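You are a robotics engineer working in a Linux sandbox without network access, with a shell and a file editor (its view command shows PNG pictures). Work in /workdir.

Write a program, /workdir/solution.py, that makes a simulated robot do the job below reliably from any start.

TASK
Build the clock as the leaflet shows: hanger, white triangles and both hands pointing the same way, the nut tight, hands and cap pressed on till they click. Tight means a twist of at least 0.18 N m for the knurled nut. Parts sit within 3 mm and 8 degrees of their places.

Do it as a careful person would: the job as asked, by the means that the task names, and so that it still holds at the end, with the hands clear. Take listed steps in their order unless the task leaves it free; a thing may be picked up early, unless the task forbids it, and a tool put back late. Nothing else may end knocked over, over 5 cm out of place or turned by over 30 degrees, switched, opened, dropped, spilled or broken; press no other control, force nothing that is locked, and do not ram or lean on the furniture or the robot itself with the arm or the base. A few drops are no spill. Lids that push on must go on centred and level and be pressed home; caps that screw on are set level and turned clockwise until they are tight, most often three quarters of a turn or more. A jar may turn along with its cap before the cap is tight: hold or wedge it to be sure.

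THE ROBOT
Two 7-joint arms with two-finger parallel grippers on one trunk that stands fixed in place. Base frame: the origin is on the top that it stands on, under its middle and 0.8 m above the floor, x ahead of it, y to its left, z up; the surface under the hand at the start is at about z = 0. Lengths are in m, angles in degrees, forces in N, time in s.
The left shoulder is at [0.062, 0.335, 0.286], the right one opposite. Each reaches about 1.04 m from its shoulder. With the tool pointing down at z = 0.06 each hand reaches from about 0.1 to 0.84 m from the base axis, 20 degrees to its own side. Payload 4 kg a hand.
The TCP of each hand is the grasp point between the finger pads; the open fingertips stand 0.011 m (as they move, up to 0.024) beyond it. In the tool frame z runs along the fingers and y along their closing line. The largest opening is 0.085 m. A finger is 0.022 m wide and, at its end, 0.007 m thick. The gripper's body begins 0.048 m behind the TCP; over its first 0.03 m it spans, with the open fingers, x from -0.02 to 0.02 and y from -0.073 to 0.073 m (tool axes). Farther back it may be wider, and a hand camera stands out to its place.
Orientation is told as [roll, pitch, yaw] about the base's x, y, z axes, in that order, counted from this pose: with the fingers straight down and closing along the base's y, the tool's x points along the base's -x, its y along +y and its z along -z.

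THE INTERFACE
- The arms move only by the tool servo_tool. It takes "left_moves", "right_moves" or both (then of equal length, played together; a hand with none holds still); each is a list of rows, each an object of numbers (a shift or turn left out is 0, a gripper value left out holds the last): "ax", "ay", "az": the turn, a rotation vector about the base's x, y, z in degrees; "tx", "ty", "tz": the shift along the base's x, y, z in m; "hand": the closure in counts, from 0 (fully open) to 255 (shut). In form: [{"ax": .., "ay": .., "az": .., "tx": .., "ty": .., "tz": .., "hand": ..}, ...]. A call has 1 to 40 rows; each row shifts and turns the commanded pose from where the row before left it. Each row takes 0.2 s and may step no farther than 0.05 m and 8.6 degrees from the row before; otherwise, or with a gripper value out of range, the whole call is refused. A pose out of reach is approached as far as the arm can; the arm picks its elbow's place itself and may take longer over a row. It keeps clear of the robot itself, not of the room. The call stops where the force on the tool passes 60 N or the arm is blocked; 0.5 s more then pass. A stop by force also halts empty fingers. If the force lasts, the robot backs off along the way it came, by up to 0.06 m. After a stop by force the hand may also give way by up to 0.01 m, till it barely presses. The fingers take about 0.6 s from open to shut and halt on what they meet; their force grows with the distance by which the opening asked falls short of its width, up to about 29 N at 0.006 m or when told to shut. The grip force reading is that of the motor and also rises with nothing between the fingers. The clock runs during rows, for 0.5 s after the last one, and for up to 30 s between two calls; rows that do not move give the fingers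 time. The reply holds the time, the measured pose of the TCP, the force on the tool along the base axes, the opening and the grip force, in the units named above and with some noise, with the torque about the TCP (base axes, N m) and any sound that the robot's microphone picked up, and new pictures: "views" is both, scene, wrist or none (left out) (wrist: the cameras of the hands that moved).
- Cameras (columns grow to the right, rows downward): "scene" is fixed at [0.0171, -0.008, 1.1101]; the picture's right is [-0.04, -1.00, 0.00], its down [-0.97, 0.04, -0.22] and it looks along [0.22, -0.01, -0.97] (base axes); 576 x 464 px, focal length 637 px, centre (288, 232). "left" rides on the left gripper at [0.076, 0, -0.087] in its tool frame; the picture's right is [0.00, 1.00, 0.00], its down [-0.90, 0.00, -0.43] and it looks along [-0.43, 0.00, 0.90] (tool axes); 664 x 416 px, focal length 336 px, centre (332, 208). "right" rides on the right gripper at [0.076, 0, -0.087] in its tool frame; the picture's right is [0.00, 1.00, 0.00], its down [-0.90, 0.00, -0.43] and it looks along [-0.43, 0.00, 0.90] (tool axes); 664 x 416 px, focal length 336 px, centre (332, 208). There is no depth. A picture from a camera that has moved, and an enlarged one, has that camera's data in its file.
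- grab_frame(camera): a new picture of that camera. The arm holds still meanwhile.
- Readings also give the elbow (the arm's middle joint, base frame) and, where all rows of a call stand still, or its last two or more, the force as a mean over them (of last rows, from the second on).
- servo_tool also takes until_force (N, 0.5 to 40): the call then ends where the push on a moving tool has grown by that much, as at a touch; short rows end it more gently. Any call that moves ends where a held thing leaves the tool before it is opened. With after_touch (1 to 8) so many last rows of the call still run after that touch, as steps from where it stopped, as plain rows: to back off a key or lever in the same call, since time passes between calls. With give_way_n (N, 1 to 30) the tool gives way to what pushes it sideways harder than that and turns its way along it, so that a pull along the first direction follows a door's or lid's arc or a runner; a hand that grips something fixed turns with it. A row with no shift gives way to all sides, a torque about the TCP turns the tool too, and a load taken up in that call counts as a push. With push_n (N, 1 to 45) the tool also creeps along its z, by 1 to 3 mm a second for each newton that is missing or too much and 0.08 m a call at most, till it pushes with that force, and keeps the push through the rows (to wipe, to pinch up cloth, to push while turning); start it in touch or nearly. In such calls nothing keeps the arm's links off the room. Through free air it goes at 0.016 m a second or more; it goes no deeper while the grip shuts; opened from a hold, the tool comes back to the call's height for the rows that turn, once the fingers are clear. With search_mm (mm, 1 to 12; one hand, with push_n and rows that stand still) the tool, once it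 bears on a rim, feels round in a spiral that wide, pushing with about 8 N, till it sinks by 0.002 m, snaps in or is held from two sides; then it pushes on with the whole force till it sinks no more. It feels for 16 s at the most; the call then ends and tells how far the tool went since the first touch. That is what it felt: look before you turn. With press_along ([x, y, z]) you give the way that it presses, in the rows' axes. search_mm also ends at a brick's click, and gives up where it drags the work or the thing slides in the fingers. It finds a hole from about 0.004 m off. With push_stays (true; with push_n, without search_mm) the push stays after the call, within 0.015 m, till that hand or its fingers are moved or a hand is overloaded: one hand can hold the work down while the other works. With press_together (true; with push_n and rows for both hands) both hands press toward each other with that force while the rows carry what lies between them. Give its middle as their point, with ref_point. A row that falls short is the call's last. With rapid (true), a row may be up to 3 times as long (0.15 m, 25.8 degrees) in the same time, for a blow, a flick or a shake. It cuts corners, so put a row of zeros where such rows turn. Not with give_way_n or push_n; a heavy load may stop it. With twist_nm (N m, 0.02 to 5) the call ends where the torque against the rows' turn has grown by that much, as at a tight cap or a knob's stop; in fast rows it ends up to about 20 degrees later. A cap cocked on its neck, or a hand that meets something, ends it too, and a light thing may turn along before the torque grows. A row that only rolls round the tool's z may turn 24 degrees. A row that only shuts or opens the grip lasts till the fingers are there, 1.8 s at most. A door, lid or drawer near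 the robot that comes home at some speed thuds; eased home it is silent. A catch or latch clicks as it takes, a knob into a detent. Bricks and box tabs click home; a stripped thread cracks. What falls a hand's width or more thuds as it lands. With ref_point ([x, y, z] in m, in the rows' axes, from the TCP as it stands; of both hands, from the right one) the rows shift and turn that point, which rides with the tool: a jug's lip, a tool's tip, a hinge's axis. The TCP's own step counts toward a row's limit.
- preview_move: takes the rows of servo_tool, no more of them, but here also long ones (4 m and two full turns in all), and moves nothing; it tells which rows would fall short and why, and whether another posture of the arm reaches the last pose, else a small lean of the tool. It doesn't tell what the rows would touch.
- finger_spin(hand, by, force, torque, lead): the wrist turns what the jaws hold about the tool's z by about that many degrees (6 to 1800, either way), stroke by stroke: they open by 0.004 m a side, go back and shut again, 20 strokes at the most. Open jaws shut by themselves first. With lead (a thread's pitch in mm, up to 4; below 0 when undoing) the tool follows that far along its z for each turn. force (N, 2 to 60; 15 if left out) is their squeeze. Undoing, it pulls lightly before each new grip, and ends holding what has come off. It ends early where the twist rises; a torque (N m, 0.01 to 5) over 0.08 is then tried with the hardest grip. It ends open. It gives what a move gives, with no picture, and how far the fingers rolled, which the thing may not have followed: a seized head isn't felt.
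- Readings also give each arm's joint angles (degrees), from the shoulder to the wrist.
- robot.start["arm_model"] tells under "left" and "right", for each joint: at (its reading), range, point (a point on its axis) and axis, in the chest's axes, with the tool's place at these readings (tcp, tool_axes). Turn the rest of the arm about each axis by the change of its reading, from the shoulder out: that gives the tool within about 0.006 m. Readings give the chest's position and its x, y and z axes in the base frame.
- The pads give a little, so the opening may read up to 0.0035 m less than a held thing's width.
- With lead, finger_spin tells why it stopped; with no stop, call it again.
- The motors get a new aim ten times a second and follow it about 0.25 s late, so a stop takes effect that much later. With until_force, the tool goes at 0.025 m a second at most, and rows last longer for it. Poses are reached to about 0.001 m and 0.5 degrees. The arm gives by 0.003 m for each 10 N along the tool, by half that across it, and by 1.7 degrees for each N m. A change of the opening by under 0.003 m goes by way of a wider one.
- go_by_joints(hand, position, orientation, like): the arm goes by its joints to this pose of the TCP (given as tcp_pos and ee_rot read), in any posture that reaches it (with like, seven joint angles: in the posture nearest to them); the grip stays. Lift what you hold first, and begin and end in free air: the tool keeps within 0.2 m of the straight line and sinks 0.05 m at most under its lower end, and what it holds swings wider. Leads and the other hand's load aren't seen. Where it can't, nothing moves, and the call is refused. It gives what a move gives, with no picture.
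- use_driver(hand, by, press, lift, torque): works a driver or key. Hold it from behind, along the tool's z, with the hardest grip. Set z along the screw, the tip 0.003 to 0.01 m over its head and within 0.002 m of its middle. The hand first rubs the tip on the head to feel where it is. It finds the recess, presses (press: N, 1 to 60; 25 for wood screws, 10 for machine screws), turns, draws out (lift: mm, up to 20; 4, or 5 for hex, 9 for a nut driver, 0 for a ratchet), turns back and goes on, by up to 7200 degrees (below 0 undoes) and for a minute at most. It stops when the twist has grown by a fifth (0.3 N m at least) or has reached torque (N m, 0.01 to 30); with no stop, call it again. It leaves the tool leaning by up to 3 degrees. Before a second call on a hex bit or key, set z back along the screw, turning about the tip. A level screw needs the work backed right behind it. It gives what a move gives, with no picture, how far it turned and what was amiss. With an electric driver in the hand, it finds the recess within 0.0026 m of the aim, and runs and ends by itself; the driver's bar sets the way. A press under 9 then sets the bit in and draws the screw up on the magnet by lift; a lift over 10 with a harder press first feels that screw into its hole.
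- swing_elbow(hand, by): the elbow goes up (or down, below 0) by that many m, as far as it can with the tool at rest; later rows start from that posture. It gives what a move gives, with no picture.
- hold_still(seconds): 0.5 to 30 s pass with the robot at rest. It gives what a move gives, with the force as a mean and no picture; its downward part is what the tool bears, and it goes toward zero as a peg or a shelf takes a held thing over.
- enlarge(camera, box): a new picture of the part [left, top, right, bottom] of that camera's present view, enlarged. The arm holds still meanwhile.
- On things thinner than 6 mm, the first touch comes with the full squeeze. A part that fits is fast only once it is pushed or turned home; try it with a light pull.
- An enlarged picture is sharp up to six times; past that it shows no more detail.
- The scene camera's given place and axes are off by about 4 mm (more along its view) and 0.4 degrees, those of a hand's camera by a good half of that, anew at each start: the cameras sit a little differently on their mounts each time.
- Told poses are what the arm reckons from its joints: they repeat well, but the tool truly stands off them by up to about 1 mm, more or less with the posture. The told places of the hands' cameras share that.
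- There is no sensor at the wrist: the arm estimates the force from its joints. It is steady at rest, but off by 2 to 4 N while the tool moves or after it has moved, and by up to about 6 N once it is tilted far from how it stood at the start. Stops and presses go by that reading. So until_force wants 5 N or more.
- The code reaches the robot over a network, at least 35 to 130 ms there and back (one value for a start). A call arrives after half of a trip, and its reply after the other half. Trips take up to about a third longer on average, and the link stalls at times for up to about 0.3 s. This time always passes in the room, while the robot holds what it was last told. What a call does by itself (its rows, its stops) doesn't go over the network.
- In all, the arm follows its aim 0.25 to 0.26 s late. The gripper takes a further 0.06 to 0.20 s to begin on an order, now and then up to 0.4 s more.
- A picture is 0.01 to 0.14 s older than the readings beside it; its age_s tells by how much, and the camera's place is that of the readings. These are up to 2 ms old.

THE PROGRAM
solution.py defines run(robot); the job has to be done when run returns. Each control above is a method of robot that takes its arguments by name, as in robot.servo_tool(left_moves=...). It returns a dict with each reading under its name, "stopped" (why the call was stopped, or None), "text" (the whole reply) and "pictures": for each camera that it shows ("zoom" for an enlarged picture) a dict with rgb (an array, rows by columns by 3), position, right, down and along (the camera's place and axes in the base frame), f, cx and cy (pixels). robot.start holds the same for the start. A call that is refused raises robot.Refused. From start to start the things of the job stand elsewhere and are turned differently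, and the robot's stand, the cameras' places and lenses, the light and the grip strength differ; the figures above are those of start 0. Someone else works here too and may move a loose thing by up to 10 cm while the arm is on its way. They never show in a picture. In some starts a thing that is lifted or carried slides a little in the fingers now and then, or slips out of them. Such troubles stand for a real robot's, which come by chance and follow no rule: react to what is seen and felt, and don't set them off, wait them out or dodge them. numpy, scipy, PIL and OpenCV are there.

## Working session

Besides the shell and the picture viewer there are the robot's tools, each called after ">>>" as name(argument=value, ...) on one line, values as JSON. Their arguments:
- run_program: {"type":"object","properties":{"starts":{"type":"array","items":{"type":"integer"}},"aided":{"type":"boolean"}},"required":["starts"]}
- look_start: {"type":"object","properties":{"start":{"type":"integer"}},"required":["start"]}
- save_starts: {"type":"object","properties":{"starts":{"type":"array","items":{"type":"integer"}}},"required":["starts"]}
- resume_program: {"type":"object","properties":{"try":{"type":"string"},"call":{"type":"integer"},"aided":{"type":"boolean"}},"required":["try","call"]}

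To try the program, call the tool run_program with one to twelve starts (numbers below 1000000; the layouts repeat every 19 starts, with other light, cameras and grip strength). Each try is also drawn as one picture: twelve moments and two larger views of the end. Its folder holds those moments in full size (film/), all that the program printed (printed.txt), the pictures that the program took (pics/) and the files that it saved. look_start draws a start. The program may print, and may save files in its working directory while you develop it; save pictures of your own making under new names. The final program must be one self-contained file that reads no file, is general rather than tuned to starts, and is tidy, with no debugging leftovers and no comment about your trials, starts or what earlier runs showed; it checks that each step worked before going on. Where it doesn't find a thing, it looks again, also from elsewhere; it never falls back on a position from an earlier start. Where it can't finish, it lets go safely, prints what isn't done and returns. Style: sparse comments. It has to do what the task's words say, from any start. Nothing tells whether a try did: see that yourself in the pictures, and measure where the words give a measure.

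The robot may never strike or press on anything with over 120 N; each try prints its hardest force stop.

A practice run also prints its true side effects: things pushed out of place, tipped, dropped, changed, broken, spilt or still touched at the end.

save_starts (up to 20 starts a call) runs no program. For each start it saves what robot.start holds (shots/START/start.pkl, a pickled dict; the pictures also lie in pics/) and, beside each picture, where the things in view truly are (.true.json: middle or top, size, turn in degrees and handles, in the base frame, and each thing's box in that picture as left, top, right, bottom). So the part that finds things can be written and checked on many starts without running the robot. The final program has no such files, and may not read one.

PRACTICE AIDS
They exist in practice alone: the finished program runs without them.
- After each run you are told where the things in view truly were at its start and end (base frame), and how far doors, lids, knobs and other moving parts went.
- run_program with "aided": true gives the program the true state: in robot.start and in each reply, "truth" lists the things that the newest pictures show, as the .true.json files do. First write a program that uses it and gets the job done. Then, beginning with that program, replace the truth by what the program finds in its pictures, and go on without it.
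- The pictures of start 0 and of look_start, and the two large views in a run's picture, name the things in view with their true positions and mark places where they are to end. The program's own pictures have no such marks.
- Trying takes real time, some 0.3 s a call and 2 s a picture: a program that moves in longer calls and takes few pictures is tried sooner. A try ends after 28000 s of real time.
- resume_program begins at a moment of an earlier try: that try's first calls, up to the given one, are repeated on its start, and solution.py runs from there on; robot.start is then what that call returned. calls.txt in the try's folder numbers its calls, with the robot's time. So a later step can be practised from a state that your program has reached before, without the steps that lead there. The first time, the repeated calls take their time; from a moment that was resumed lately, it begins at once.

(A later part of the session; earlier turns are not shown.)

>>> run_program(starts=[114,116,117,118,120,123,127,128,129,130,131,132])

```text
start 114: the program crashed; ended at 790 s after 428 calls; force stops 0; side effects: none; picture: runs/033_start114/film.png
truly, at the start (base frame, m): clock hanger middle [0.453, -0.145, 0.018], turned 0.0 degrees; rubber washer middle [0.217, -0.03, 0.019], turned -90.0 degrees; poured clock face middle [0.4, 0.09, 0.062], turned -90.0 degrees; steel washer middle [0.217, -0.095, 0.018], turned -90.0 degrees; hour stud middle [0.306, -0.312, 0.017], turned -80.0 degrees; hour stud middle [0.145, -0.177, 0.008], turned -132.0 degrees; hour stud middle [0.258, -0.191, 0.017], turned -126.0 degrees; hour stud middle [0.184, -0.3, 0.017], turned -132.0 degrees; knurled nut middle [0.309, 0.148, 0.014], turned 6.0 degrees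; minute hand middle [0.234, 0.272, 0.005], turned 96.0 degrees; clock leaflet middle [0.595, -0.05, 0.133], turned -90.0 degrees; cup of yellow paint middle [0.435, -0.475, 0.024], turned -160.0 degrees; cup of purple paint middle [0.345, -0.48, 0.024], turned -159.0 degrees; mixing cup middle [0.485, -0.585, 0.043], turned -90.0 degrees; jar of black paint middle [0.757, -0.018, 0.048], turned -68.0 degrees; blower switch middle [0.49, 0.296, 0.043], slid to 0.0 (shut 0.0, open 0.009)
truly, at the end (base frame, m): clock hanger middle [0.357, -0.109, 0.054], turned -90.0 degrees; rubber washer middle [0.335, -0.109, 0.057], turned -103.0 degrees; poured clock face middle [0.335, -0.108, 0.062], turned -89.0 degrees; steel washer middle [0.335, -0.11, 0.066], turned -28.0 degrees; hour stud middle [0.338, -0.196, 0.067], turned -62.0 degrees; hour stud middle [0.277, -0.11, 0.067], turned -48.0 degrees; hour stud middle [0.393, -0.107, 0.067], turned -89.0 degrees; hour stud middle [0.184, -0.3, 0.017], turned -132.0 degrees; knurled nut middle [0.335, -0.109, 0.071], turned -83.0 degrees; hour hand middle [0.09, 0.015, 0.005], turned -121.0 degrees; minute hand middle [0.234, 0.272, 0.005], turned 96.0 degrees; centre cap middle [0.114, -0.266, 0.006], turned 102.0 degrees; clock movement middle [0.335, -0.109, 0.07], turned -90.0 degrees; clock kit board middle [0.335, -0.06, 0.03], turned -90.0 degrees; wet coaster middle [0.285, 0.535, 0.063], turned 70.0 degrees; spare paint cup middle [0.257, -0.389, 0.024], turned -90.0 degrees
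truly, parts that move: blower switch slides from 0 (shut) to 9 (open) mm: 0 at the start, 0 to 0 on the way, 0 at the end
Traceback (most recent call last):
  File "solution.py", line 2111, in run
    _P(open(f"state_{i + 1}_{b.link.readings['clock']}.pkl", 'wb')).dump(b)
    ~~~~~~~~~~~~~~~~~~~~~~~~~~~~~~~~~~~~~~~~~~~~~~~~~~~~~~~~~~~~~~~~~~~~^^^
_pickle.PicklingError: Can't pickle <class '<run_path>.Grasp'>: import of module '<run_path>' failed

start 116: the program crashed; ended at 1551 s after 1017 calls; force stops 0; side effects: none; picture: runs/033_start116/film.png
truly, at the start (base frame, m): clock hanger middle [0.403, -0.095, 0.018], turned 0.0 degrees; rubber washer middle [0.167, 0.02, 0.019], turned -90.0 degrees; poured clock face middle [0.35, 0.14, 0.062], turned -90.0 degrees; steel washer middle [0.167, -0.045, 0.018], turned -90.0 degrees; hour stud middle [0.12, -0.199, 0.008], turned 105.0 degrees; hour stud middle [0.136, -0.269, 0.017], turned -8.0 degrees; hour stud middle [0.34, -0.182, 0.017], turned 150.0 degrees; hour stud middle [0.238, -0.239, 0.017], turned 30.0 degrees; knurled nut middle [0.404, -0.177, 0.014], turned 178.0 degrees; hour hand middle [0.122, -0.115, 0.008], turned 176.0 degrees; minute hand middle [0.383, -0.015, 0.014], turned -56.0 degrees; centre cap middle [0.248, 0.113, 0.015], turned -10.0 degrees; mixing cup middle [0.435, -0.535, 0.043], turned -90.0 degrees; kitchen roll middle [0.685, -0.6, 0.115], turned -90.0 degrees; sponge middle [0.524, -0.439, 0.016]; stick pot middle [0.65, -0.44, 0.049], turned -90.0 degrees
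truly, at the end (base frame, m): poured clock face middle [0.285, -0.062, 0.062], turned -89.0 degrees; hour stud middle [0.227, -0.062, 0.067], turned 127.0 degrees; hour stud middle [0.284, 0.027, 0.067], turned 24.0 degrees; hour stud middle [0.286, -0.15, 0.067], turned 8.0 degrees; knurled nut middle [0.285, -0.061, 0.071], turned -95.0 degrees; hour hand middle [0.301, -0.062, 0.082], turned -93.0 degrees; minute hand middle [0.312, -0.061, 0.093], turned -90.0 degrees; centre cap middle [0.285, -0.061, 0.103], turned -8.0 degrees; clock kit board middle [0.285, -0.011, 0.03], turned -90.0 degrees; clock leaflet middle [0.545, 0.0, 0.133], turned -90.0 degrees; cup of black paint middle [0.185, -0.445, 0.043], turned -90.0 degrees; cup of magenta paint middle [0.366, -0.322, 0.024], turned -90.0 degrees; cup of white paint middle [0.278, -0.336, 0.024], turned -50.0 degrees; spare paint cup middle [0.206, -0.339, 0.024], turned -90.0 degrees; kitchen scale middle [0.24, -0.62, 0.009], turned -90.0 degrees; kitchen scale tare button middle [0.154, -0.675, 0.019], slid to -0.0 (shut 0.0, open 0.002)
truly, parts that move: blower switch slides from 0 (shut) to 9 (open) mm: 0 at the start, 0 to 0 on the way, 0 at the end; kitchen scale tare button slides from 0 (shut) to 2 (open) mm: -0 at the start, -0 to -0 on the way, -0 at the end
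Traceback (most recent call last):
  File "solution.py", line 2111, in run
    _P(open(f"state_{i + 1}_{b.link.readings['clock']}.pkl", 'wb')).dump(b)
    ~~~~~~~~~~~~~~~~~~~~~~~~~~~~~~~~~~~~~~~~~~~~~~~~~~~~~~~~~~~~~~~~~~~~^^^
_pickle.PicklingError: Can't pickle <class '<run_path>.Grasp'>: import of module '<run_path>' failed

start 117: the program ran to its end; ended at 332 s after 237 calls; force stops 0; side effects: none; picture: runs/033_start117/film.png
truly, at the start (base frame, m): clock hanger middle [0.453, -0.095, 0.018], turned 0.0 degrees; rubber washer middle [0.217, 0.02, 0.019], turned -90.0 degrees; poured clock face middle [0.4, 0.14, 0.062], turned -90.0 degrees; steel washer middle [0.217, -0.045, 0.018], turned -90.0 degrees; hour stud middle [0.197, -0.146, 0.017], turned 158.0 degrees; hour stud middle [0.208, -0.086, 0.017], turned 41.0 degrees; hour stud middle [0.372, -0.148, 0.017], turned -54.0 degrees; hour stud middle [0.426, 0.006, 0.017], turned 11.0 degrees; knurled nut middle [0.458, -0.273, 0.012], turned 94.0 degrees; hour hand middle [0.288, 0.14, 0.014], turned -66.0 degrees; minute hand middle [0.185, 0.168, 0.014], turned 106.0 degrees; cup of magenta paint middle [0.416, -0.322, 0.024], turned -90.0 degrees; cup of yellow paint middle [0.435, -0.425, 0.024], turned -160.0 degrees; cup of white paint middle [0.328, -0.336, 0.024], turned -50.0 degrees; clock movement middle [0.335, -0.06, 0.07], turned -90.0 degrees; cup of purple paint middle [0.345, -0.43, 0.024], turned -159.0 degrees
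truly, at the end (base frame, m): clock hanger middle [0.359, -0.059, 0.054], turned -90.0 degrees; rubber washer middle [0.336, -0.059, 0.057], turned -88.0 degrees; poured clock face middle [0.336, -0.059, 0.062], turned -89.0 degrees; steel washer middle [0.336, -0.059, 0.066], turned -46.0 degrees; hour stud middle [0.197, -0.146, 0.017], turned 158.0 degrees; hour stud middle [0.208, -0.086, 0.017], turned 41.0 degrees; hour stud middle [0.435, -0.18, 0.017], turned -65.0 degrees; hour stud middle [0.426, 0.006, 0.017], turned 11.0 degrees; knurled nut middle [0.458, -0.273, 0.012], turned 92.0 degrees; hour hand middle [0.288, 0.14, 0.014], turned -66.0 degrees; minute hand middle [0.185, 0.168, 0.014], turned 106.0 degrees; centre cap middle [0.127, -0.178, 0.006], turned -95.0 degrees; wet coaster middle [0.285, 0.585, 0.063], turned 70.0 degrees; wet coaster middle [0.295, 0.455, 0.063], turned 110.0 degrees; cup of black paint middle [0.235, -0.445, 0.043], turned -90.0 degrees; yoghurt pot middle [0.285, 0.585, 0.03], turned 30.0 degrees
truly, parts that move: blower switch slides from 0 (shut) to 9 (open) mm: 0 at the start, 0 to 0 on the way, 0 at the end
FAILED knurled nut Failed('the knurled nut lies where no hand can take it')

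start 118: the program crashed; ended at 1599 s after 635 calls; force stops 0; side effects: none; picture: runs/033_start118/film.png
truly, at the start (base frame, m): clock hanger middle [0.403, -0.045, 0.018], turned 0.0 degrees; rubber washer middle [0.167, 0.07, 0.019], turned -90.0 degrees; poured clock face middle [0.35, 0.19, 0.062], turned -90.0 degrees; steel washer middle [0.167, 0.005, 0.018], turned -90.0 degrees; hour stud middle [0.293, 0.091, 0.017], turned 54.0 degrees; hour stud middle [0.346, -0.12, 0.017], turned 125.0 degrees; hour stud middle [0.252, -0.135, 0.017], turned -53.0 degrees; hour hand middle [0.143, 0.35, 0.005], turned 1.0 degrees; centre cap middle [0.163, -0.051, 0.015], turned -146.0 degrees; blower switch middle [0.44, 0.396, 0.043], slid to 0.0 (shut 0.0, open 0.009); jar lid middle [0.686, 0.395, 0.092], turned -74.0 degrees; clock movement middle [0.285, -0.01, 0.07], turned -90.0 degrees; clock leaflet middle [0.545, 0.05, 0.133], turned -90.0 degrees; mini blower middle [0.412, 0.445, 0.024], turned -90.0 degrees; jar lid middle [0.71, 0.312, 0.092], turned -101.0 degrees; clock kit board middle [0.285, 0.04, 0.03], turned -90.0 degrees
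truly, at the end (base frame, m): poured clock face middle [0.286, -0.01, 0.062], turned -89.0 degrees; hour stud middle [0.285, 0.079, 0.067], turned 34.0 degrees; hour stud middle [0.344, -0.009, 0.067], turned 140.0 degrees; hour stud middle [0.229, -0.011, 0.067], turned -168.0 degrees; hour stud middle [0.289, -0.098, 0.067], turned -20.0 degrees; knurled nut middle [0.285, -0.01, 0.071], turned 64.0 degrees; hour hand middle [0.301, -0.01, 0.082], turned -89.0 degrees; minute hand middle [0.154, 0.227, 0.014], turned -134.0 degrees; centre cap middle [0.163, -0.051, 0.015], turned -146.0 degrees; clock movement middle [0.285, -0.01, 0.07], turned -90.0 degrees; clock kit board middle [0.285, 0.04, 0.03], turned -90.0 degrees; clock leaflet middle [0.554, 0.048, 0.133], turned -92.0 degrees; wet coaster middle [0.245, 0.505, 0.063], turned 110.0 degrees; wet coaster middle [0.235, 0.635, 0.063], turned 70.0 degrees; cup of magenta paint middle [0.366, -0.272, 0.024], turned -90.0 degrees; cup of white paint middle [0.278, -0.286, 0.024], turned -50.0 degrees
truly, parts that move: blower switch slides from 0 (shut) to 9 (open) mm: 0 at the start, 0 to 0 on the way, 0 at the end; kitchen scale tare button slides from 0 (shut) to 2 (open) mm: -0 at the start, -0 to -0 on the way, -0 at the end
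Traceback (most recent call last):
  File "solution.py", line 2111, in run
    _P(open(f"state_{i + 1}_{b.link.readings['clock']}.pkl", 'wb')).dump(b)
    ~~~~~~~~~~~~~~~~~~~~~~~~~~~~~~~~~~~~~~~~~~~~~~~~~~~~~~~~~~~~~~~~~~~~^^^
_pickle.PicklingError: Can't pickle <class '<run_path>.Grasp'>: import of module '<run_path>' failed

start 120: the program ran to its end; ended at 396 s after 323 calls; force stops 0; side effects: none; picture: runs/033_start120/film.png
truly, at the start (base frame, m): clock hanger middle [0.453, -0.045, 0.018], turned 0.0 degrees; rubber washer middle [0.217, 0.07, 0.019], turned -90.0 degrees; poured clock face middle [0.4, 0.19, 0.062], turned -90.0 degrees; steel washer middle [0.217, 0.005, 0.018], turned -90.0 degrees; hour stud middle [0.474, -0.141, 0.017], turned -20.0 degrees; hour stud middle [0.351, -0.126, 0.017], turned 14.0 degrees; hour stud middle [0.269, 0.13, 0.017], turned 97.0 degrees; hour stud middle [0.351, 0.086, 0.017], turned -78.0 degrees; knurled nut middle [0.182, -0.11, 0.014], turned 151.0 degrees; hour hand middle [0.129, -0.055, 0.005], turned 99.0 degrees; minute hand middle [0.146, 0.201, 0.005], turned -125.0 degrees; centre cap middle [0.377, -0.213, 0.015], turned -4.0 degrees; blower switch middle [0.49, 0.395, 0.043], slid to 0.0 (shut 0.0, open 0.009); clock leaflet middle [0.595, 0.05, 0.133], turned -90.0 degrees; mini blower middle [0.463, 0.444, 0.024], turned -90.0 degrees; jar lid middle [0.76, 0.312, 0.092], turned -101.0 degrees
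truly, at the end (base frame, m): clock hanger middle [0.359, -0.01, 0.054], turned -90.0 degrees; rubber washer middle [0.279, 0.038, 0.025], turned -19.0 degrees; poured clock face middle [0.4, 0.19, 0.062], turned -90.0 degrees; steel washer middle [0.217, 0.005, 0.018], turned -90.0 degrees; hour stud middle [0.269, 0.13, 0.017], turned 97.0 degrees; hour stud middle [0.351, 0.086, 0.017], turned -78.0 degrees; knurled nut middle [0.182, -0.11, 0.014], turned 151.0 degrees; hour hand middle [0.129, -0.055, 0.005], turned 99.0 degrees; minute hand middle [0.146, 0.201, 0.005], turned -125.0 degrees; wet coaster middle [0.295, 0.505, 0.063], turned 110.0 degrees; wet coaster middle [0.285, 0.635, 0.063], turned 70.0 degrees; yoghurt pot middle [0.295, 0.505, 0.03], turned 30.0 degrees; kitchen scale tare button middle [0.204, -0.625, 0.019], slid to -0.0 (shut 0.0, open 0.002); yoghurt pot middle [0.285, 0.635, 0.03], turned 30.0 degrees; cup of black paint middle [0.235, -0.395, 0.043], turned -90.0 degrees; kitchen scale middle [0.29, -0.57, 0.009], turned -90.0 degrees
truly, parts that move: blower switch slides from 0 (shut) to 9 (open) mm: 0 at the start, 0 to 0 on the way, 0 at the end; kitchen scale tare button slides from 0 (shut) to 2 (open) mm: -0 at the start, -0 to -0 on the way, -0 at the end
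FAILED rubber washer Failed('the rubber washer is nowhere to be seen')

start 123: the program ran to its end; ended at 1009 s after 546 calls; force stops 0; side effects: none; picture: runs/033_start123/film.png
truly, at the start (base frame, m): clock hanger middle [0.403, -0.145, 0.018], turned 0.0 degrees; rubber washer middle [0.167, -0.03, 0.019], turned -90.0 degrees; poured clock face middle [0.35, 0.09, 0.062], turned -90.0 degrees; steel washer middle [0.167, -0.095, 0.018], turned -90.0 degrees; hour stud middle [0.271, 0.0, 0.017], turned 36.0 degrees; hour stud middle [0.351, -0.095, 0.017], turned -133.0 degrees; hour stud middle [0.093, -0.254, 0.008], turned 45.0 degrees; hour stud middle [0.21, -0.15, 0.017], turned 140.0 degrees; knurled nut middle [0.262, 0.127, 0.014], turned 48.0 degrees; hour hand middle [0.139, 0.189, 0.014], turned -45.0 degrees; minute hand middle [0.06, -0.093, 0.005], turned -179.0 degrees; centre cap middle [0.38, -0.031, 0.015], turned -62.0 degrees; clock leaflet middle [0.545, -0.05, 0.133], turned -90.0 degrees; cup of yellow paint middle [0.385, -0.475, 0.024], turned -160.0 degrees; mixing cup middle [0.435, -0.585, 0.043], turned -90.0 degrees; cup of magenta paint middle [0.366, -0.372, 0.024], turned -90.0 degrees
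truly, at the end (base frame, m): clock hanger middle [0.307, -0.111, 0.054], turned -91.0 degrees; poured clock face middle [0.285, -0.111, 0.062], turned -90.0 degrees; steel washer middle [0.284, -0.111, 0.066], turned -63.0 degrees; hour stud middle [0.226, -0.111, 0.067], turned 43.0 degrees; hour stud middle [0.351, -0.095, 0.017], turned -133.0 degrees; hour stud middle [0.284, -0.199, 0.067], turned 58.0 degrees; hour stud middle [0.342, -0.112, 0.067], turned 146.0 degrees; knurled nut middle [0.285, -0.111, 0.071], turned -9.0 degrees; hour hand middle [0.139, 0.189, 0.014], turned -45.0 degrees; centre cap middle [0.38, -0.031, 0.015], turned -62.0 degrees; wet coaster middle [0.235, 0.535, 0.063], turned 70.0 degrees; cup of black paint middle [0.185, -0.495, 0.043], turned -90.0 degrees; yoghurt pot middle [0.235, 0.535, 0.03], turned 30.0 degrees; wet coaster middle [0.245, 0.405, 0.063], turned 110.0 degrees; cup of purple paint middle [0.295, -0.48, 0.024], turned -159.0 degrees; yoghurt pot middle [0.245, 0.405, 0.03], turned 30.0 degrees
truly, parts that move: blower switch slides from 0 (shut) to 9 (open) mm: 0 at the start, 0 to 0 on the way, 0 at the end
FAILED stud 4 Failed('the stud lies where no hand can take it')

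start 127: the program crashed; ended at 1318 s after 607 calls; force stops 0; side effects: none; picture: runs/033_start127/film.png
truly, at the start (base frame, m): clock hanger middle [0.403, -0.045, 0.018], turned 0.0 degrees; rubber washer middle [0.167, 0.07, 0.019], turned -90.0 degrees; poured clock face middle [0.35, 0.19, 0.062], turned -90.0 degrees; steel washer middle [0.167, 0.005, 0.018], turned -90.0 degrees; hour stud middle [0.267, -0.128, 0.017], turned -136.0 degrees; hour stud middle [0.349, 0.029, 0.017], turned 80.0 degrees; hour stud middle [0.404, -0.128, 0.017], turned 167.0 degrees; knurled nut middle [0.081, -0.036, 0.005], turned -29.0 degrees; hour hand middle [0.298, 0.373, 0.005], turned 103.0 degrees; minute hand middle [0.22, 0.089, 0.014], turned 166.0 degrees; centre cap middle [0.08, 0.096, 0.006], turned 72.0 degrees; blower switch middle [0.44, 0.395, 0.043], slid to 0.0 (shut 0.0, open 0.009); mini blower middle [0.413, 0.444, 0.024], turned -90.0 degrees; clock leaflet middle [0.545, 0.05, 0.133], turned -90.0 degrees; wet coaster middle [0.245, 0.505, 0.063], turned 110.0 degrees; yoghurt pot middle [0.245, 0.505, 0.03], turned 30.0 degrees
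truly, at the end (base frame, m): poured clock face middle [0.287, -0.009, 0.062], turned -88.0 degrees; hour stud middle [0.206, -0.074, 0.016], turned -99.0 degrees; hour stud middle [0.206, 0.172, 0.017], turned 90.0 degrees; hour stud middle [0.29, -0.098, 0.067], turned 178.0 degrees; hour stud middle [0.346, -0.007, 0.067], turned -164.0 degrees; knurled nut middle [0.286, -0.01, 0.071], turned -59.0 degrees; hour hand middle [0.298, 0.373, 0.005], turned 103.0 degrees; minute hand middle [0.221, 0.089, 0.014], turned 166.0 degrees; centre cap middle [0.08, 0.096, 0.006], turned 72.0 degrees; clock movement middle [0.286, -0.01, 0.07], turned -90.0 degrees; clock kit board middle [0.286, 0.041, 0.03], turned -90.0 degrees; cup of magenta paint middle [0.366, -0.272, 0.024], turned -90.0 degrees; cup of white paint middle [0.278, -0.286, 0.024], turned -50.0 degrees; spare paint cup middle [0.207, -0.289, 0.024], turned -90.0 degrees; clock leaflet middle [0.545, 0.05, 0.133], turned -90.0 degrees; cup of purple paint middle [0.295, -0.38, 0.024], turned -159.0 degrees
truly, parts that move: blower switch slides from 0 (shut) to 9 (open) mm: 0 at the start, 0 to 0 on the way, 0 at the end; kitchen scale tare button slides from 0 (shut) to 2 (open) mm: -0 at the start, -0 to -0 on the way, -0 at the end
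Traceback (most recent call last):
  File "solution.py", line 2111, in run
    _P(open(f"state_{i + 1}_{b.link.readings['clock']}.pkl", 'wb')).dump(b)
    ~~~~~~~~~~~~~~~~~~~~~~~~~~~~~~~~~~~~~~~~~~~~~~~~~~~~~~~~~~~~~~~~~~~~^^^
_pickle.PicklingError: Can't pickle <class '<run_path>.Grasp'>: import of module '<run_path>' failed

start 128: the program crashed; ended at 397 s after 306 calls; force stops 0; side effects: none; picture: runs/033_start128/film.png
truly, at the start (base frame, m): clock hanger middle [0.453, -0.095, 0.018], turned 0.0 degrees; rubber washer middle [0.217, 0.02, 0.019], turned -90.0 degrees; poured clock face middle [0.4, 0.14, 0.062], turned -90.0 degrees; steel washer middle [0.217, -0.045, 0.018], turned -90.0 degrees; hour stud middle [0.334, -0.152, 0.017], turned -170.0 degrees; hour stud middle [0.418, -0.07, 0.017], turned -121.0 degrees; hour stud middle [0.366, -0.178, 0.017], turned 165.0 degrees; hour stud middle [0.262, -0.122, 0.017], turned 115.0 degrees; knurled nut middle [0.019, 0.079, 0.005], turned -146.0 degrees; hour hand middle [0.257, 0.312, 0.005], turned 137.0 degrees; minute hand middle [0.201, 0.145, 0.014], turned -133.0 degrees; centre cap middle [0.146, -0.066, 0.006], turned -143.0 degrees; clock movement middle [0.335, -0.06, 0.07], turned -90.0 degrees; clock leaflet middle [0.595, 0.0, 0.133], turned -90.0 degrees; blower switch middle [0.49, 0.345, 0.043], slid to 0.0 (shut 0.0, open 0.009); cup of magenta paint middle [0.416, -0.322, 0.024], turned -90.0 degrees
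truly, at the end (base frame, m): clock hanger middle [0.359, -0.06, 0.054], turned -90.0 degrees; rubber washer middle [0.335, -0.06, 0.057], turned -67.0 degrees; poured clock face middle [0.4, 0.14, 0.062], turned -90.0 degrees; steel washer middle [0.217, -0.045, 0.018], turned -90.0 degrees; hour stud middle [0.237, -0.17, 0.016], turned 158.0 degrees; hour stud middle [0.433, -0.18, 0.017], turned -131.0 degrees; hour stud middle [0.366, -0.178, 0.017], turned 165.0 degrees; hour stud middle [0.255, 0.08, 0.017], turned 101.0 degrees; knurled nut middle [0.019, 0.079, 0.005], turned -146.0 degrees; hour hand middle [0.257, 0.312, 0.005], turned 137.0 degrees; minute hand middle [0.201, 0.145, 0.014], turned -133.0 degrees; centre cap middle [0.146, -0.066, 0.006], turned -143.0 degrees; wet coaster middle [0.285, 0.585, 0.063], turned 70.0 degrees; cup of magenta paint middle [0.416, -0.322, 0.024], turned -90.0 degrees; cup of white paint middle [0.328, -0.336, 0.024], turned -50.0 degrees; wet coaster middle [0.295, 0.455, 0.063], turned 110.0 degrees
truly, parts that move: blower switch slides from 0 (shut) to 9 (open) mm: 0 at the start, 0 to 0 on the way, 0 at the end
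Traceback (most recent call last):
  File "solution.py", line 2111, in run
    _P(open(f"state_{i + 1}_{b.link.readings['clock']}.pkl", 'wb')).dump(b)
    ~~~~~~~~~~~~~~~~~~~~~~~~~~~~~~~~~~~~~~~~~~~~~~~~~~~~~~~~~~~~~~~~~~~~^^^
_pickle.PicklingError: Can't pickle <class '<run_path>.Grasp'>: import of module '<run_path>' failed

start 129: the program ran to its end; ended at 357 s after 237 calls; force stops 0; side effects: none; picture: runs/033_start129/film.png
truly, at the start (base frame, m): clock hanger middle [0.453, 0.105, 0.018], turned 0.0 degrees; rubber washer middle [0.217, 0.22, 0.019], turned -90.0 degrees; poured clock face middle [0.4, 0.34, 0.062], turned -90.0 degrees; steel washer middle [0.217, 0.155, 0.018], turned -90.0 degrees; hour stud middle [0.339, 0.057, 0.017], turned 77.0 degrees; hour stud middle [0.405, -0.063, 0.017], turned 131.0 degrees; hour stud middle [0.291, -0.067, 0.017], turned -81.0 degrees; hour stud middle [0.14, 0.076, 0.008], turned -167.0 degrees; knurled nut middle [0.336, 0.017, 0.014], turned -110.0 degrees; minute hand middle [0.182, 0.408, 0.014], turned 35.0 degrees; blower switch middle [0.49, 0.545, 0.043], slid to 0.0 (shut 0.0, open 0.009); mini blower middle [0.463, 0.594, 0.024], turned -90.0 degrees; clock movement middle [0.335, 0.14, 0.07], turned -90.0 degrees; cup of magenta paint middle [0.416, -0.122, 0.024], turned -90.0 degrees; jar lid middle [0.736, 0.545, 0.092], turned -74.0 degrees; cup of white paint middle [0.328, -0.136, 0.024], turned -50.0 degrees
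truly, at the end (base frame, m): clock hanger middle [0.357, 0.14, 0.054], turned -90.0 degrees; rubber washer middle [0.334, 0.139, 0.057], turned -90.0 degrees; poured clock face middle [0.334, 0.14, 0.062], turned -91.0 degrees; steel washer middle [0.214, 0.302, 0.01], turned -113.0 degrees; hour stud middle [0.232, 0.02, 0.017], turned 75.0 degrees; hour stud middle [0.405, -0.063, 0.017], turned 131.0 degrees; hour stud middle [0.291, -0.067, 0.017], turned -80.0 degrees; hour stud middle [0.14, 0.076, 0.008], turned -167.0 degrees; knurled nut middle [0.336, 0.017, 0.014], turned -110.0 degrees; hour hand middle [0.134, 0.125, 0.005], turned 88.0 degrees; minute hand middle [0.182, 0.408, 0.014], turned 35.0 degrees; centre cap middle [0.132, 0.218, 0.006], turned 108.0 degrees; wet coaster middle [0.295, 0.655, 0.063], turned 110.0 degrees; kitchen scale tare button middle [0.204, -0.475, 0.019], slid to -0.0 (shut 0.0, open 0.002); yoghurt pot middle [0.295, 0.655, 0.03], turned 30.0 degrees; kitchen scale middle [0.29, -0.42, 0.009], turned -90.0 degrees
truly, parts that move: blower switch slides from 0 (shut) to 9 (open) mm: 0 at the start, 0 to 0 on the way, 0 at the end; kitchen scale tare button slides from 0 (shut) to 2 (open) mm: -0 at the start, -0 to -0 on the way, -0 at the end
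FAILED steel washer Failed('the steel washer lies where no hand can take it')

start 130: the program ran to its end; ended at 875 s after 456 calls; force stops 0; side effects: none; picture: runs/033_start130/film.png
truly, at the start (base frame, m): clock hanger middle [0.453, 0.005, 0.018], turned 0.0 degrees; rubber washer middle [0.217, 0.12, 0.019], turned -90.0 degrees; poured clock face middle [0.4, 0.24, 0.062], turned -90.0 degrees; steel washer middle [0.217, 0.055, 0.018], turned -90.0 degrees; hour stud middle [0.138, -0.118, 0.008], turned 124.0 degrees; hour stud middle [0.172, -0.026, 0.008], turned 111.0 degrees; hour stud middle [0.141, 0.025, 0.008], turned -172.0 degrees; hour stud middle [0.239, -0.181, 0.008], turned -150.0 degrees; knurled nut middle [0.099, 0.097, 0.005], turned -162.0 degrees; hour hand middle [0.318, 0.379, 0.005], turned -119.0 degrees; minute hand middle [0.237, 0.221, 0.014], turned -24.0 degrees; centre cap middle [0.193, 0.248, 0.015], turned -107.0 degrees; clock movement middle [0.335, 0.04, 0.07], turned -90.0 degrees; blower switch middle [0.49, 0.446, 0.043], slid to 0.0 (shut 0.0, open 0.009); clock kit board middle [0.335, 0.09, 0.03], turned -90.0 degrees; clock leaflet middle [0.595, 0.1, 0.133], turned -90.0 degrees
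truly, at the end (base frame, m): clock hanger middle [0.358, 0.039, 0.054], turned -91.0 degrees; rubber washer middle [0.335, 0.039, 0.057], turned -90.0 degrees; poured clock face middle [0.334, 0.039, 0.062], turned -87.0 degrees; steel washer middle [0.335, 0.039, 0.066], turned -63.0 degrees; hour stud middle [0.33, 0.127, 0.067], turned -176.0 degrees; hour stud middle [0.392, 0.041, 0.067], turned 96.0 degrees; hour stud middle [0.277, 0.037, 0.067], turned -135.0 degrees; hour stud middle [0.338, -0.049, 0.067], turned -129.0 degrees; knurled nut middle [0.335, 0.04, 0.071], turned 21.0 degrees; hour hand middle [0.35, 0.04, 0.082], turned -90.0 degrees; minute hand middle [0.361, 0.04, 0.093], turned -90.0 degrees; centre cap middle [0.193, 0.247, 0.015], turned -107.0 degrees; wet coaster middle [0.295, 0.555, 0.063], turned 110.0 degrees; wet coaster middle [0.285, 0.685, 0.063], turned 70.0 degrees; kitchen scale tare button middle [0.204, -0.575, 0.019], slid to -0.0 (shut 0.0, open 0.002); yoghurt pot middle [0.295, 0.555, 0.03], turned 30.0 degrees
truly, parts that move: blower switch slides from 0 (shut) to 9 (open) mm: 0 at the start, 0 to 0 on the way, 0 at the end; kitchen scale tare button slides from 0 (shut) to 2 (open) mm: -0 at the start, -0 to -0 on the way, -0 at the end
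FAILED cap Failed('the cap lies where no hand can take it')

start 131: the program ran to its end; ended at 387 s after 281 calls; force stops 0; side effects: none; picture: runs/033_start131/film.png
truly, at the start (base frame, m): clock hanger middle [0.453, 0.005, 0.018], turned 0.0 degrees; rubber washer middle [0.217, 0.12, 0.019], turned -90.0 degrees; poured clock face middle [0.4, 0.24, 0.062], turned -90.0 degrees; steel washer middle [0.217, 0.055, 0.018], turned -90.0 degrees; hour stud middle [0.433, -0.061, 0.017], turned 147.0 degrees; hour stud middle [0.172, -0.117, 0.008], turned -85.0 degrees; hour stud middle [0.416, -0.097, 0.017], turned -86.0 degrees; hour stud middle [0.302, -0.058, 0.017], turned 5.0 degrees; hour hand middle [0.274, 0.153, 0.014], turned 86.0 degrees; minute hand middle [0.218, 0.223, 0.014], turned 10.0 degrees; centre cap middle [0.425, 0.08, 0.015], turned 152.0 degrees; cup of magenta paint middle [0.416, -0.222, 0.024], turned -90.0 degrees; clock leaflet middle [0.595, 0.1, 0.133], turned -90.0 degrees; cup of white paint middle [0.328, -0.236, 0.024], turned -50.0 degrees; clock movement middle [0.335, 0.04, 0.07], turned -90.0 degrees; cup of yellow paint middle [0.435, -0.325, 0.024], turned -160.0 degrees
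truly, at the end (base frame, m): clock hanger middle [0.464, -0.05, 0.01], turned -92.0 degrees; rubber washer middle [0.217, 0.12, 0.019], turned -90.0 degrees; poured clock face middle [0.4, 0.24, 0.062], turned -90.0 degrees; steel washer middle [0.217, 0.055, 0.018], turned -90.0 degrees; hour stud middle [0.408, -0.086, 0.017], turned 103.0 degrees; hour stud middle [0.172, -0.117, 0.008], turned -85.0 degrees; hour stud middle [0.421, -0.108, 0.016], turned -156.0 degrees; hour stud middle [0.302, -0.058, 0.017], turned 5.0 degrees; hour hand middle [0.274, 0.153, 0.014], turned 86.0 degrees; minute hand middle [0.218, 0.223, 0.014], turned 10.0 degrees; centre cap middle [0.425, 0.08, 0.015], turned 152.0 degrees; wet coaster middle [0.295, 0.555, 0.063], turned 110.0 degrees; wet coaster middle [0.285, 0.685, 0.063], turned 70.0 degrees; kitchen scale tare button middle [0.204, -0.575, 0.019], slid to -0.0 (shut 0.0, open 0.002); yoghurt pot middle [0.295, 0.555, 0.03], turned 30.0 degrees; kitchen scale middle [0.29, -0.52, 0.009], turned -90.0 degrees
truly, parts that move: kitchen scale tare button slides from 0 (shut) to 2 (open) mm: -0 at the start, -0 to -0 on the way, -0 at the end; blower switch slides from 0 (shut) to 9 (open) mm: 0 at the start, 0 to 0 on the way, 0 at the end
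FAILED hanger Failed('the hanger is nowhere to be seen')

start 132: the program ran to its end; ended at 904 s after 442 calls; force stops 0; side effects: none; picture: runs/033_start132/film.png
truly, at the start (base frame, m): clock hanger middle [0.453, -0.145, 0.018], turned 0.0 degrees; rubber washer middle [0.217, -0.03, 0.019], turned -90.0 degrees; poured clock face middle [0.4, 0.09, 0.062], turned -90.0 degrees; steel washer middle [0.217, -0.095, 0.018], turned -90.0 degrees; hour stud middle [0.389, -0.235, 0.017], turned 15.0 degrees; hour stud middle [0.196, -0.266, 0.017], turned 10.0 degrees; hour stud middle [0.344, -0.03, 0.017], turned 87.0 degrees; hour stud middle [0.475, -0.263, 0.017], turned 99.0 degrees; hour hand middle [0.329, 0.26, 0.005], turned -99.0 degrees; minute hand middle [0.261, -0.054, 0.014], turned -174.0 degrees; clock leaflet middle [0.595, -0.05, 0.133], turned -90.0 degrees; cup of magenta paint middle [0.416, -0.372, 0.024], turned -90.0 degrees; clock movement middle [0.335, -0.11, 0.07], turned -90.0 degrees; cup of white paint middle [0.328, -0.386, 0.024], turned -50.0 degrees; tub lid middle [0.617, -0.404, 0.005], turned -90.0 degrees; cup of yellow paint middle [0.435, -0.475, 0.024], turned -160.0 degrees
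truly, at the end (base frame, m): clock hanger middle [0.359, -0.111, 0.054], turned -92.0 degrees; rubber washer middle [0.336, -0.11, 0.057], turned 169.0 degrees; poured clock face middle [0.336, -0.11, 0.062], turned -92.0 degrees; steel washer middle [0.336, -0.109, 0.066], turned -35.0 degrees; hour stud middle [0.389, -0.235, 0.017], turned 15.0 degrees; hour stud middle [0.196, -0.266, 0.017], turned 10.0 degrees; hour stud middle [0.344, -0.03, 0.017], turned 87.0 degrees; hour stud middle [0.475, -0.263, 0.017], turned 99.0 degrees; knurled nut middle [0.336, -0.11, 0.071], turned -93.0 degrees; hour hand middle [0.329, 0.26, 0.005], turned -99.0 degrees; minute hand middle [0.261, -0.054, 0.014], turned -174.0 degrees; centre cap middle [0.135, -0.08, 0.006], turned 106.0 degrees; wet coaster middle [0.285, 0.535, 0.063], turned 70.0 degrees; cup of black paint middle [0.235, -0.495, 0.043], turned -90.0 degrees; yoghurt pot middle [0.285, 0.535, 0.03], turned 30.0 degrees; wet coaster middle [0.295, 0.405, 0.063], turned 110.0 degrees
truly, parts that move: blower switch slides from 0 (shut) to 9 (open) mm: 0 at the start, 0 to 0 on the way, 0 at the end
FAILED stud 1 Failed('the stud lies where no hand can take it')
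```

```bash
cd /workdir; ls; wc -l src/*; cat devtail.py; cat build.sh; cat lg.sh; cat st.py dv.py
```

```text
__pycache__
build.sh
core.py
dat.py
dev.py
devtail.py
devtail_dbg.py
dv.py
ed.py
hook.py
hs.pkl
hs.py
known.pkl
lay.py
lg.sh
lint.py
mkset.py
mont.py
mounts.pkl
pics
pvD.pkl
runs
shots
solution.py
src
src_031
st.py
start0
t_id.py
t_ih.py
t_pv.py
t_tri.py
tl.py
tr.py
truth.py
v
vt.py
    87 src/a_base.py
   308 src/b_fit.py
   161 src/b_kit.py
   264 src/c_arm.py
   294 src/d_bench.py
   362 src/e_hands.py
   595 src/f_job.py
  2071 total

# ======================================================== development harness
import os, pickle, time, sys, traceback, builtins
np.set_printoptions(precision=4, suppress=True, linewidth=200)
_n = [0]
def DEBUG(tag, view, shape, fit):
    im = np.ascontiguousarray(view.rgb).copy(); im[view.hidden > 0] //= 2
    _, px, w, _ = view.trace(shape, fit.pose)
    for p, ww in zip(px, w):
        cv2.line(im, tuple(np.clip((p - ww * 1.5) * 16, -1e6, 1e6).astype(int)), tuple(np.clip((p + ww * 1.5) * 16, -1e6, 1e6).astype(int)), (0, 255, 0), 1, cv2.LINE_AA, 4)
    cv2.putText(im, f'{tag} {fit.support:.2f}', (3, 24), 0, .8, (0, 255, 255), 2)
    _n[0] += 1; os.makedirs('dbg', exist_ok=True)
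    cv2.imwrite(f'dbg/{_n[0]:03d}_{tag}.jpg', im[..., ::-1])
    pickle.dump(dict(told=(view.told.p, view.told.R), camera=(view.camera.p, view.camera.R), f=view.f, centre=view.centre, ground=view.ground, pose=(fit.pose.p, fit.pose.R), rgb=cv2.imencode('.png', view.rgb)[1], hidden=cv2.imencode('.png', view.hidden)[1]), open(f'dbg/{_n[0]:03d}_{tag}.pkl', 'wb'))
class _P(pickle.Pickler):
    def persistent_id(self, o):
        if o is _P.robot: return 'robot'
        if isinstance(o, (Kind, Shape)):
            for k, v in globals().items():
                if v is o: return k
        if isinstance(o, type) and globals().get(o.__name__) is o and o.__name__ in 'Builder Link Arm View Pose Bench Clutter Part Shape Solid'.split(): return o.__name__
class _U(pickle.Unpickler):
    def persistent_load(self, k): return _P.robot if k == 'robot' else globals()[k]
def run(robot):
    _P.robot = robot; t0 = time.time(); log = open('log.txt', 'w', buffering=1); say = builtins.print
    globals()['print'] = lambda *a: say(*a, file=log)
    first = 0
    if 'arm_model' in robot.start and robot.start['clock'] < 1: b = Builder(robot)
    else:
        import glob
        f = [f for f in glob.glob('/workdir/runs/*/state_*.pkl') if f.endswith(f"_{robot.start['clock']}.pkl") and f.split('/')[3].split('_')[1] == os.getcwd().split('_')[-1]]
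        f = sorted(f)[-1]; b = _U(open(f, 'rb')).load(); first = int(f.split('state_')[1].split('_')[0]); say('resumed', f)
    steps = b.steps(); out = []
    for i, (name, step) in list(enumerate(steps))[first:LAST]:
        try: step()
        except Exception as e:
            print(traceback.format_exc()); say('FAILED', name, repr(e)); break
        b.link.call('hold_still', seconds=.5)
        print('DONE', name, b.link.readings['clock'], round(time.time() - t0), 'cpu', round(time.process_time()))
        _P(open(f"state_{i + 1}_{b.link.readings['clock']}.pkl", 'wb')).dump(b)
    else: say('all done', b.link.readings['clock'], round(time.time() - t0))
    b.stand_clear()
#!/bin/bash
# build.sh dev [LAST] | final     (dev appends hook.py)
cd /workdir; cat src/*.py > core.py; echo "def DEBUG(*a): pass" >> core.py
if [ "$1" = final ]; then cat src/*.py | grep -v '#dbg$' > solution.py
else (cat src/*.py devtail.py; echo "LAST = ${2:-99}"; cat hook.py) > solution.py; fi
python -c "import ast;ast.parse(open('solution.py').read())"; wc -l solution.py
#!/bin/bash
# lg.sh RUN START [from-pattern] [n]
grep -v -e '   scan' -e 'force on the tool changed' /workdir/runs/$1_start$2/log.txt | sed -n "/${3:-.}/,\$p" | cut -c1-170 | head -${4:-40}
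import sys,pickle,glob; sys.path.insert(0,'/workdir')
import core; from core import *
np.set_printoptions(precision=4,suppress=True,linewidth=200)
class U(pickle.Unpickler):
    def persistent_load(s,k): return None if k=='robot' else getattr(core,k)
def state(run,i): return U(open(glob.glob(f'/workdir/runs/{run}/state_{i}_*.pkl')[0],'rb')).load()
from st import *
def dv(run,name):
    d=pickle.load(open(glob.glob(f'/workdir/runs/{run}/dbg/{name}*.pkl')[0],'rb'))
    R=d['told'][1]
    v=View(dict(rgb=cv2.imdecode(d['rgb'],1),f=d['f'],cx=d['centre'][0]+.5,cy=d['centre'][1]+.5,position=d['told'][0],right=R[:,0],down=R[:,1],along=R[:,2]),np.zeros(6),d['ground'])
    v.camera=Pose(*d['camera']); v.hidden=cv2.imdecode(d['hidden'],0); return v,Pose(*d['pose'])
```

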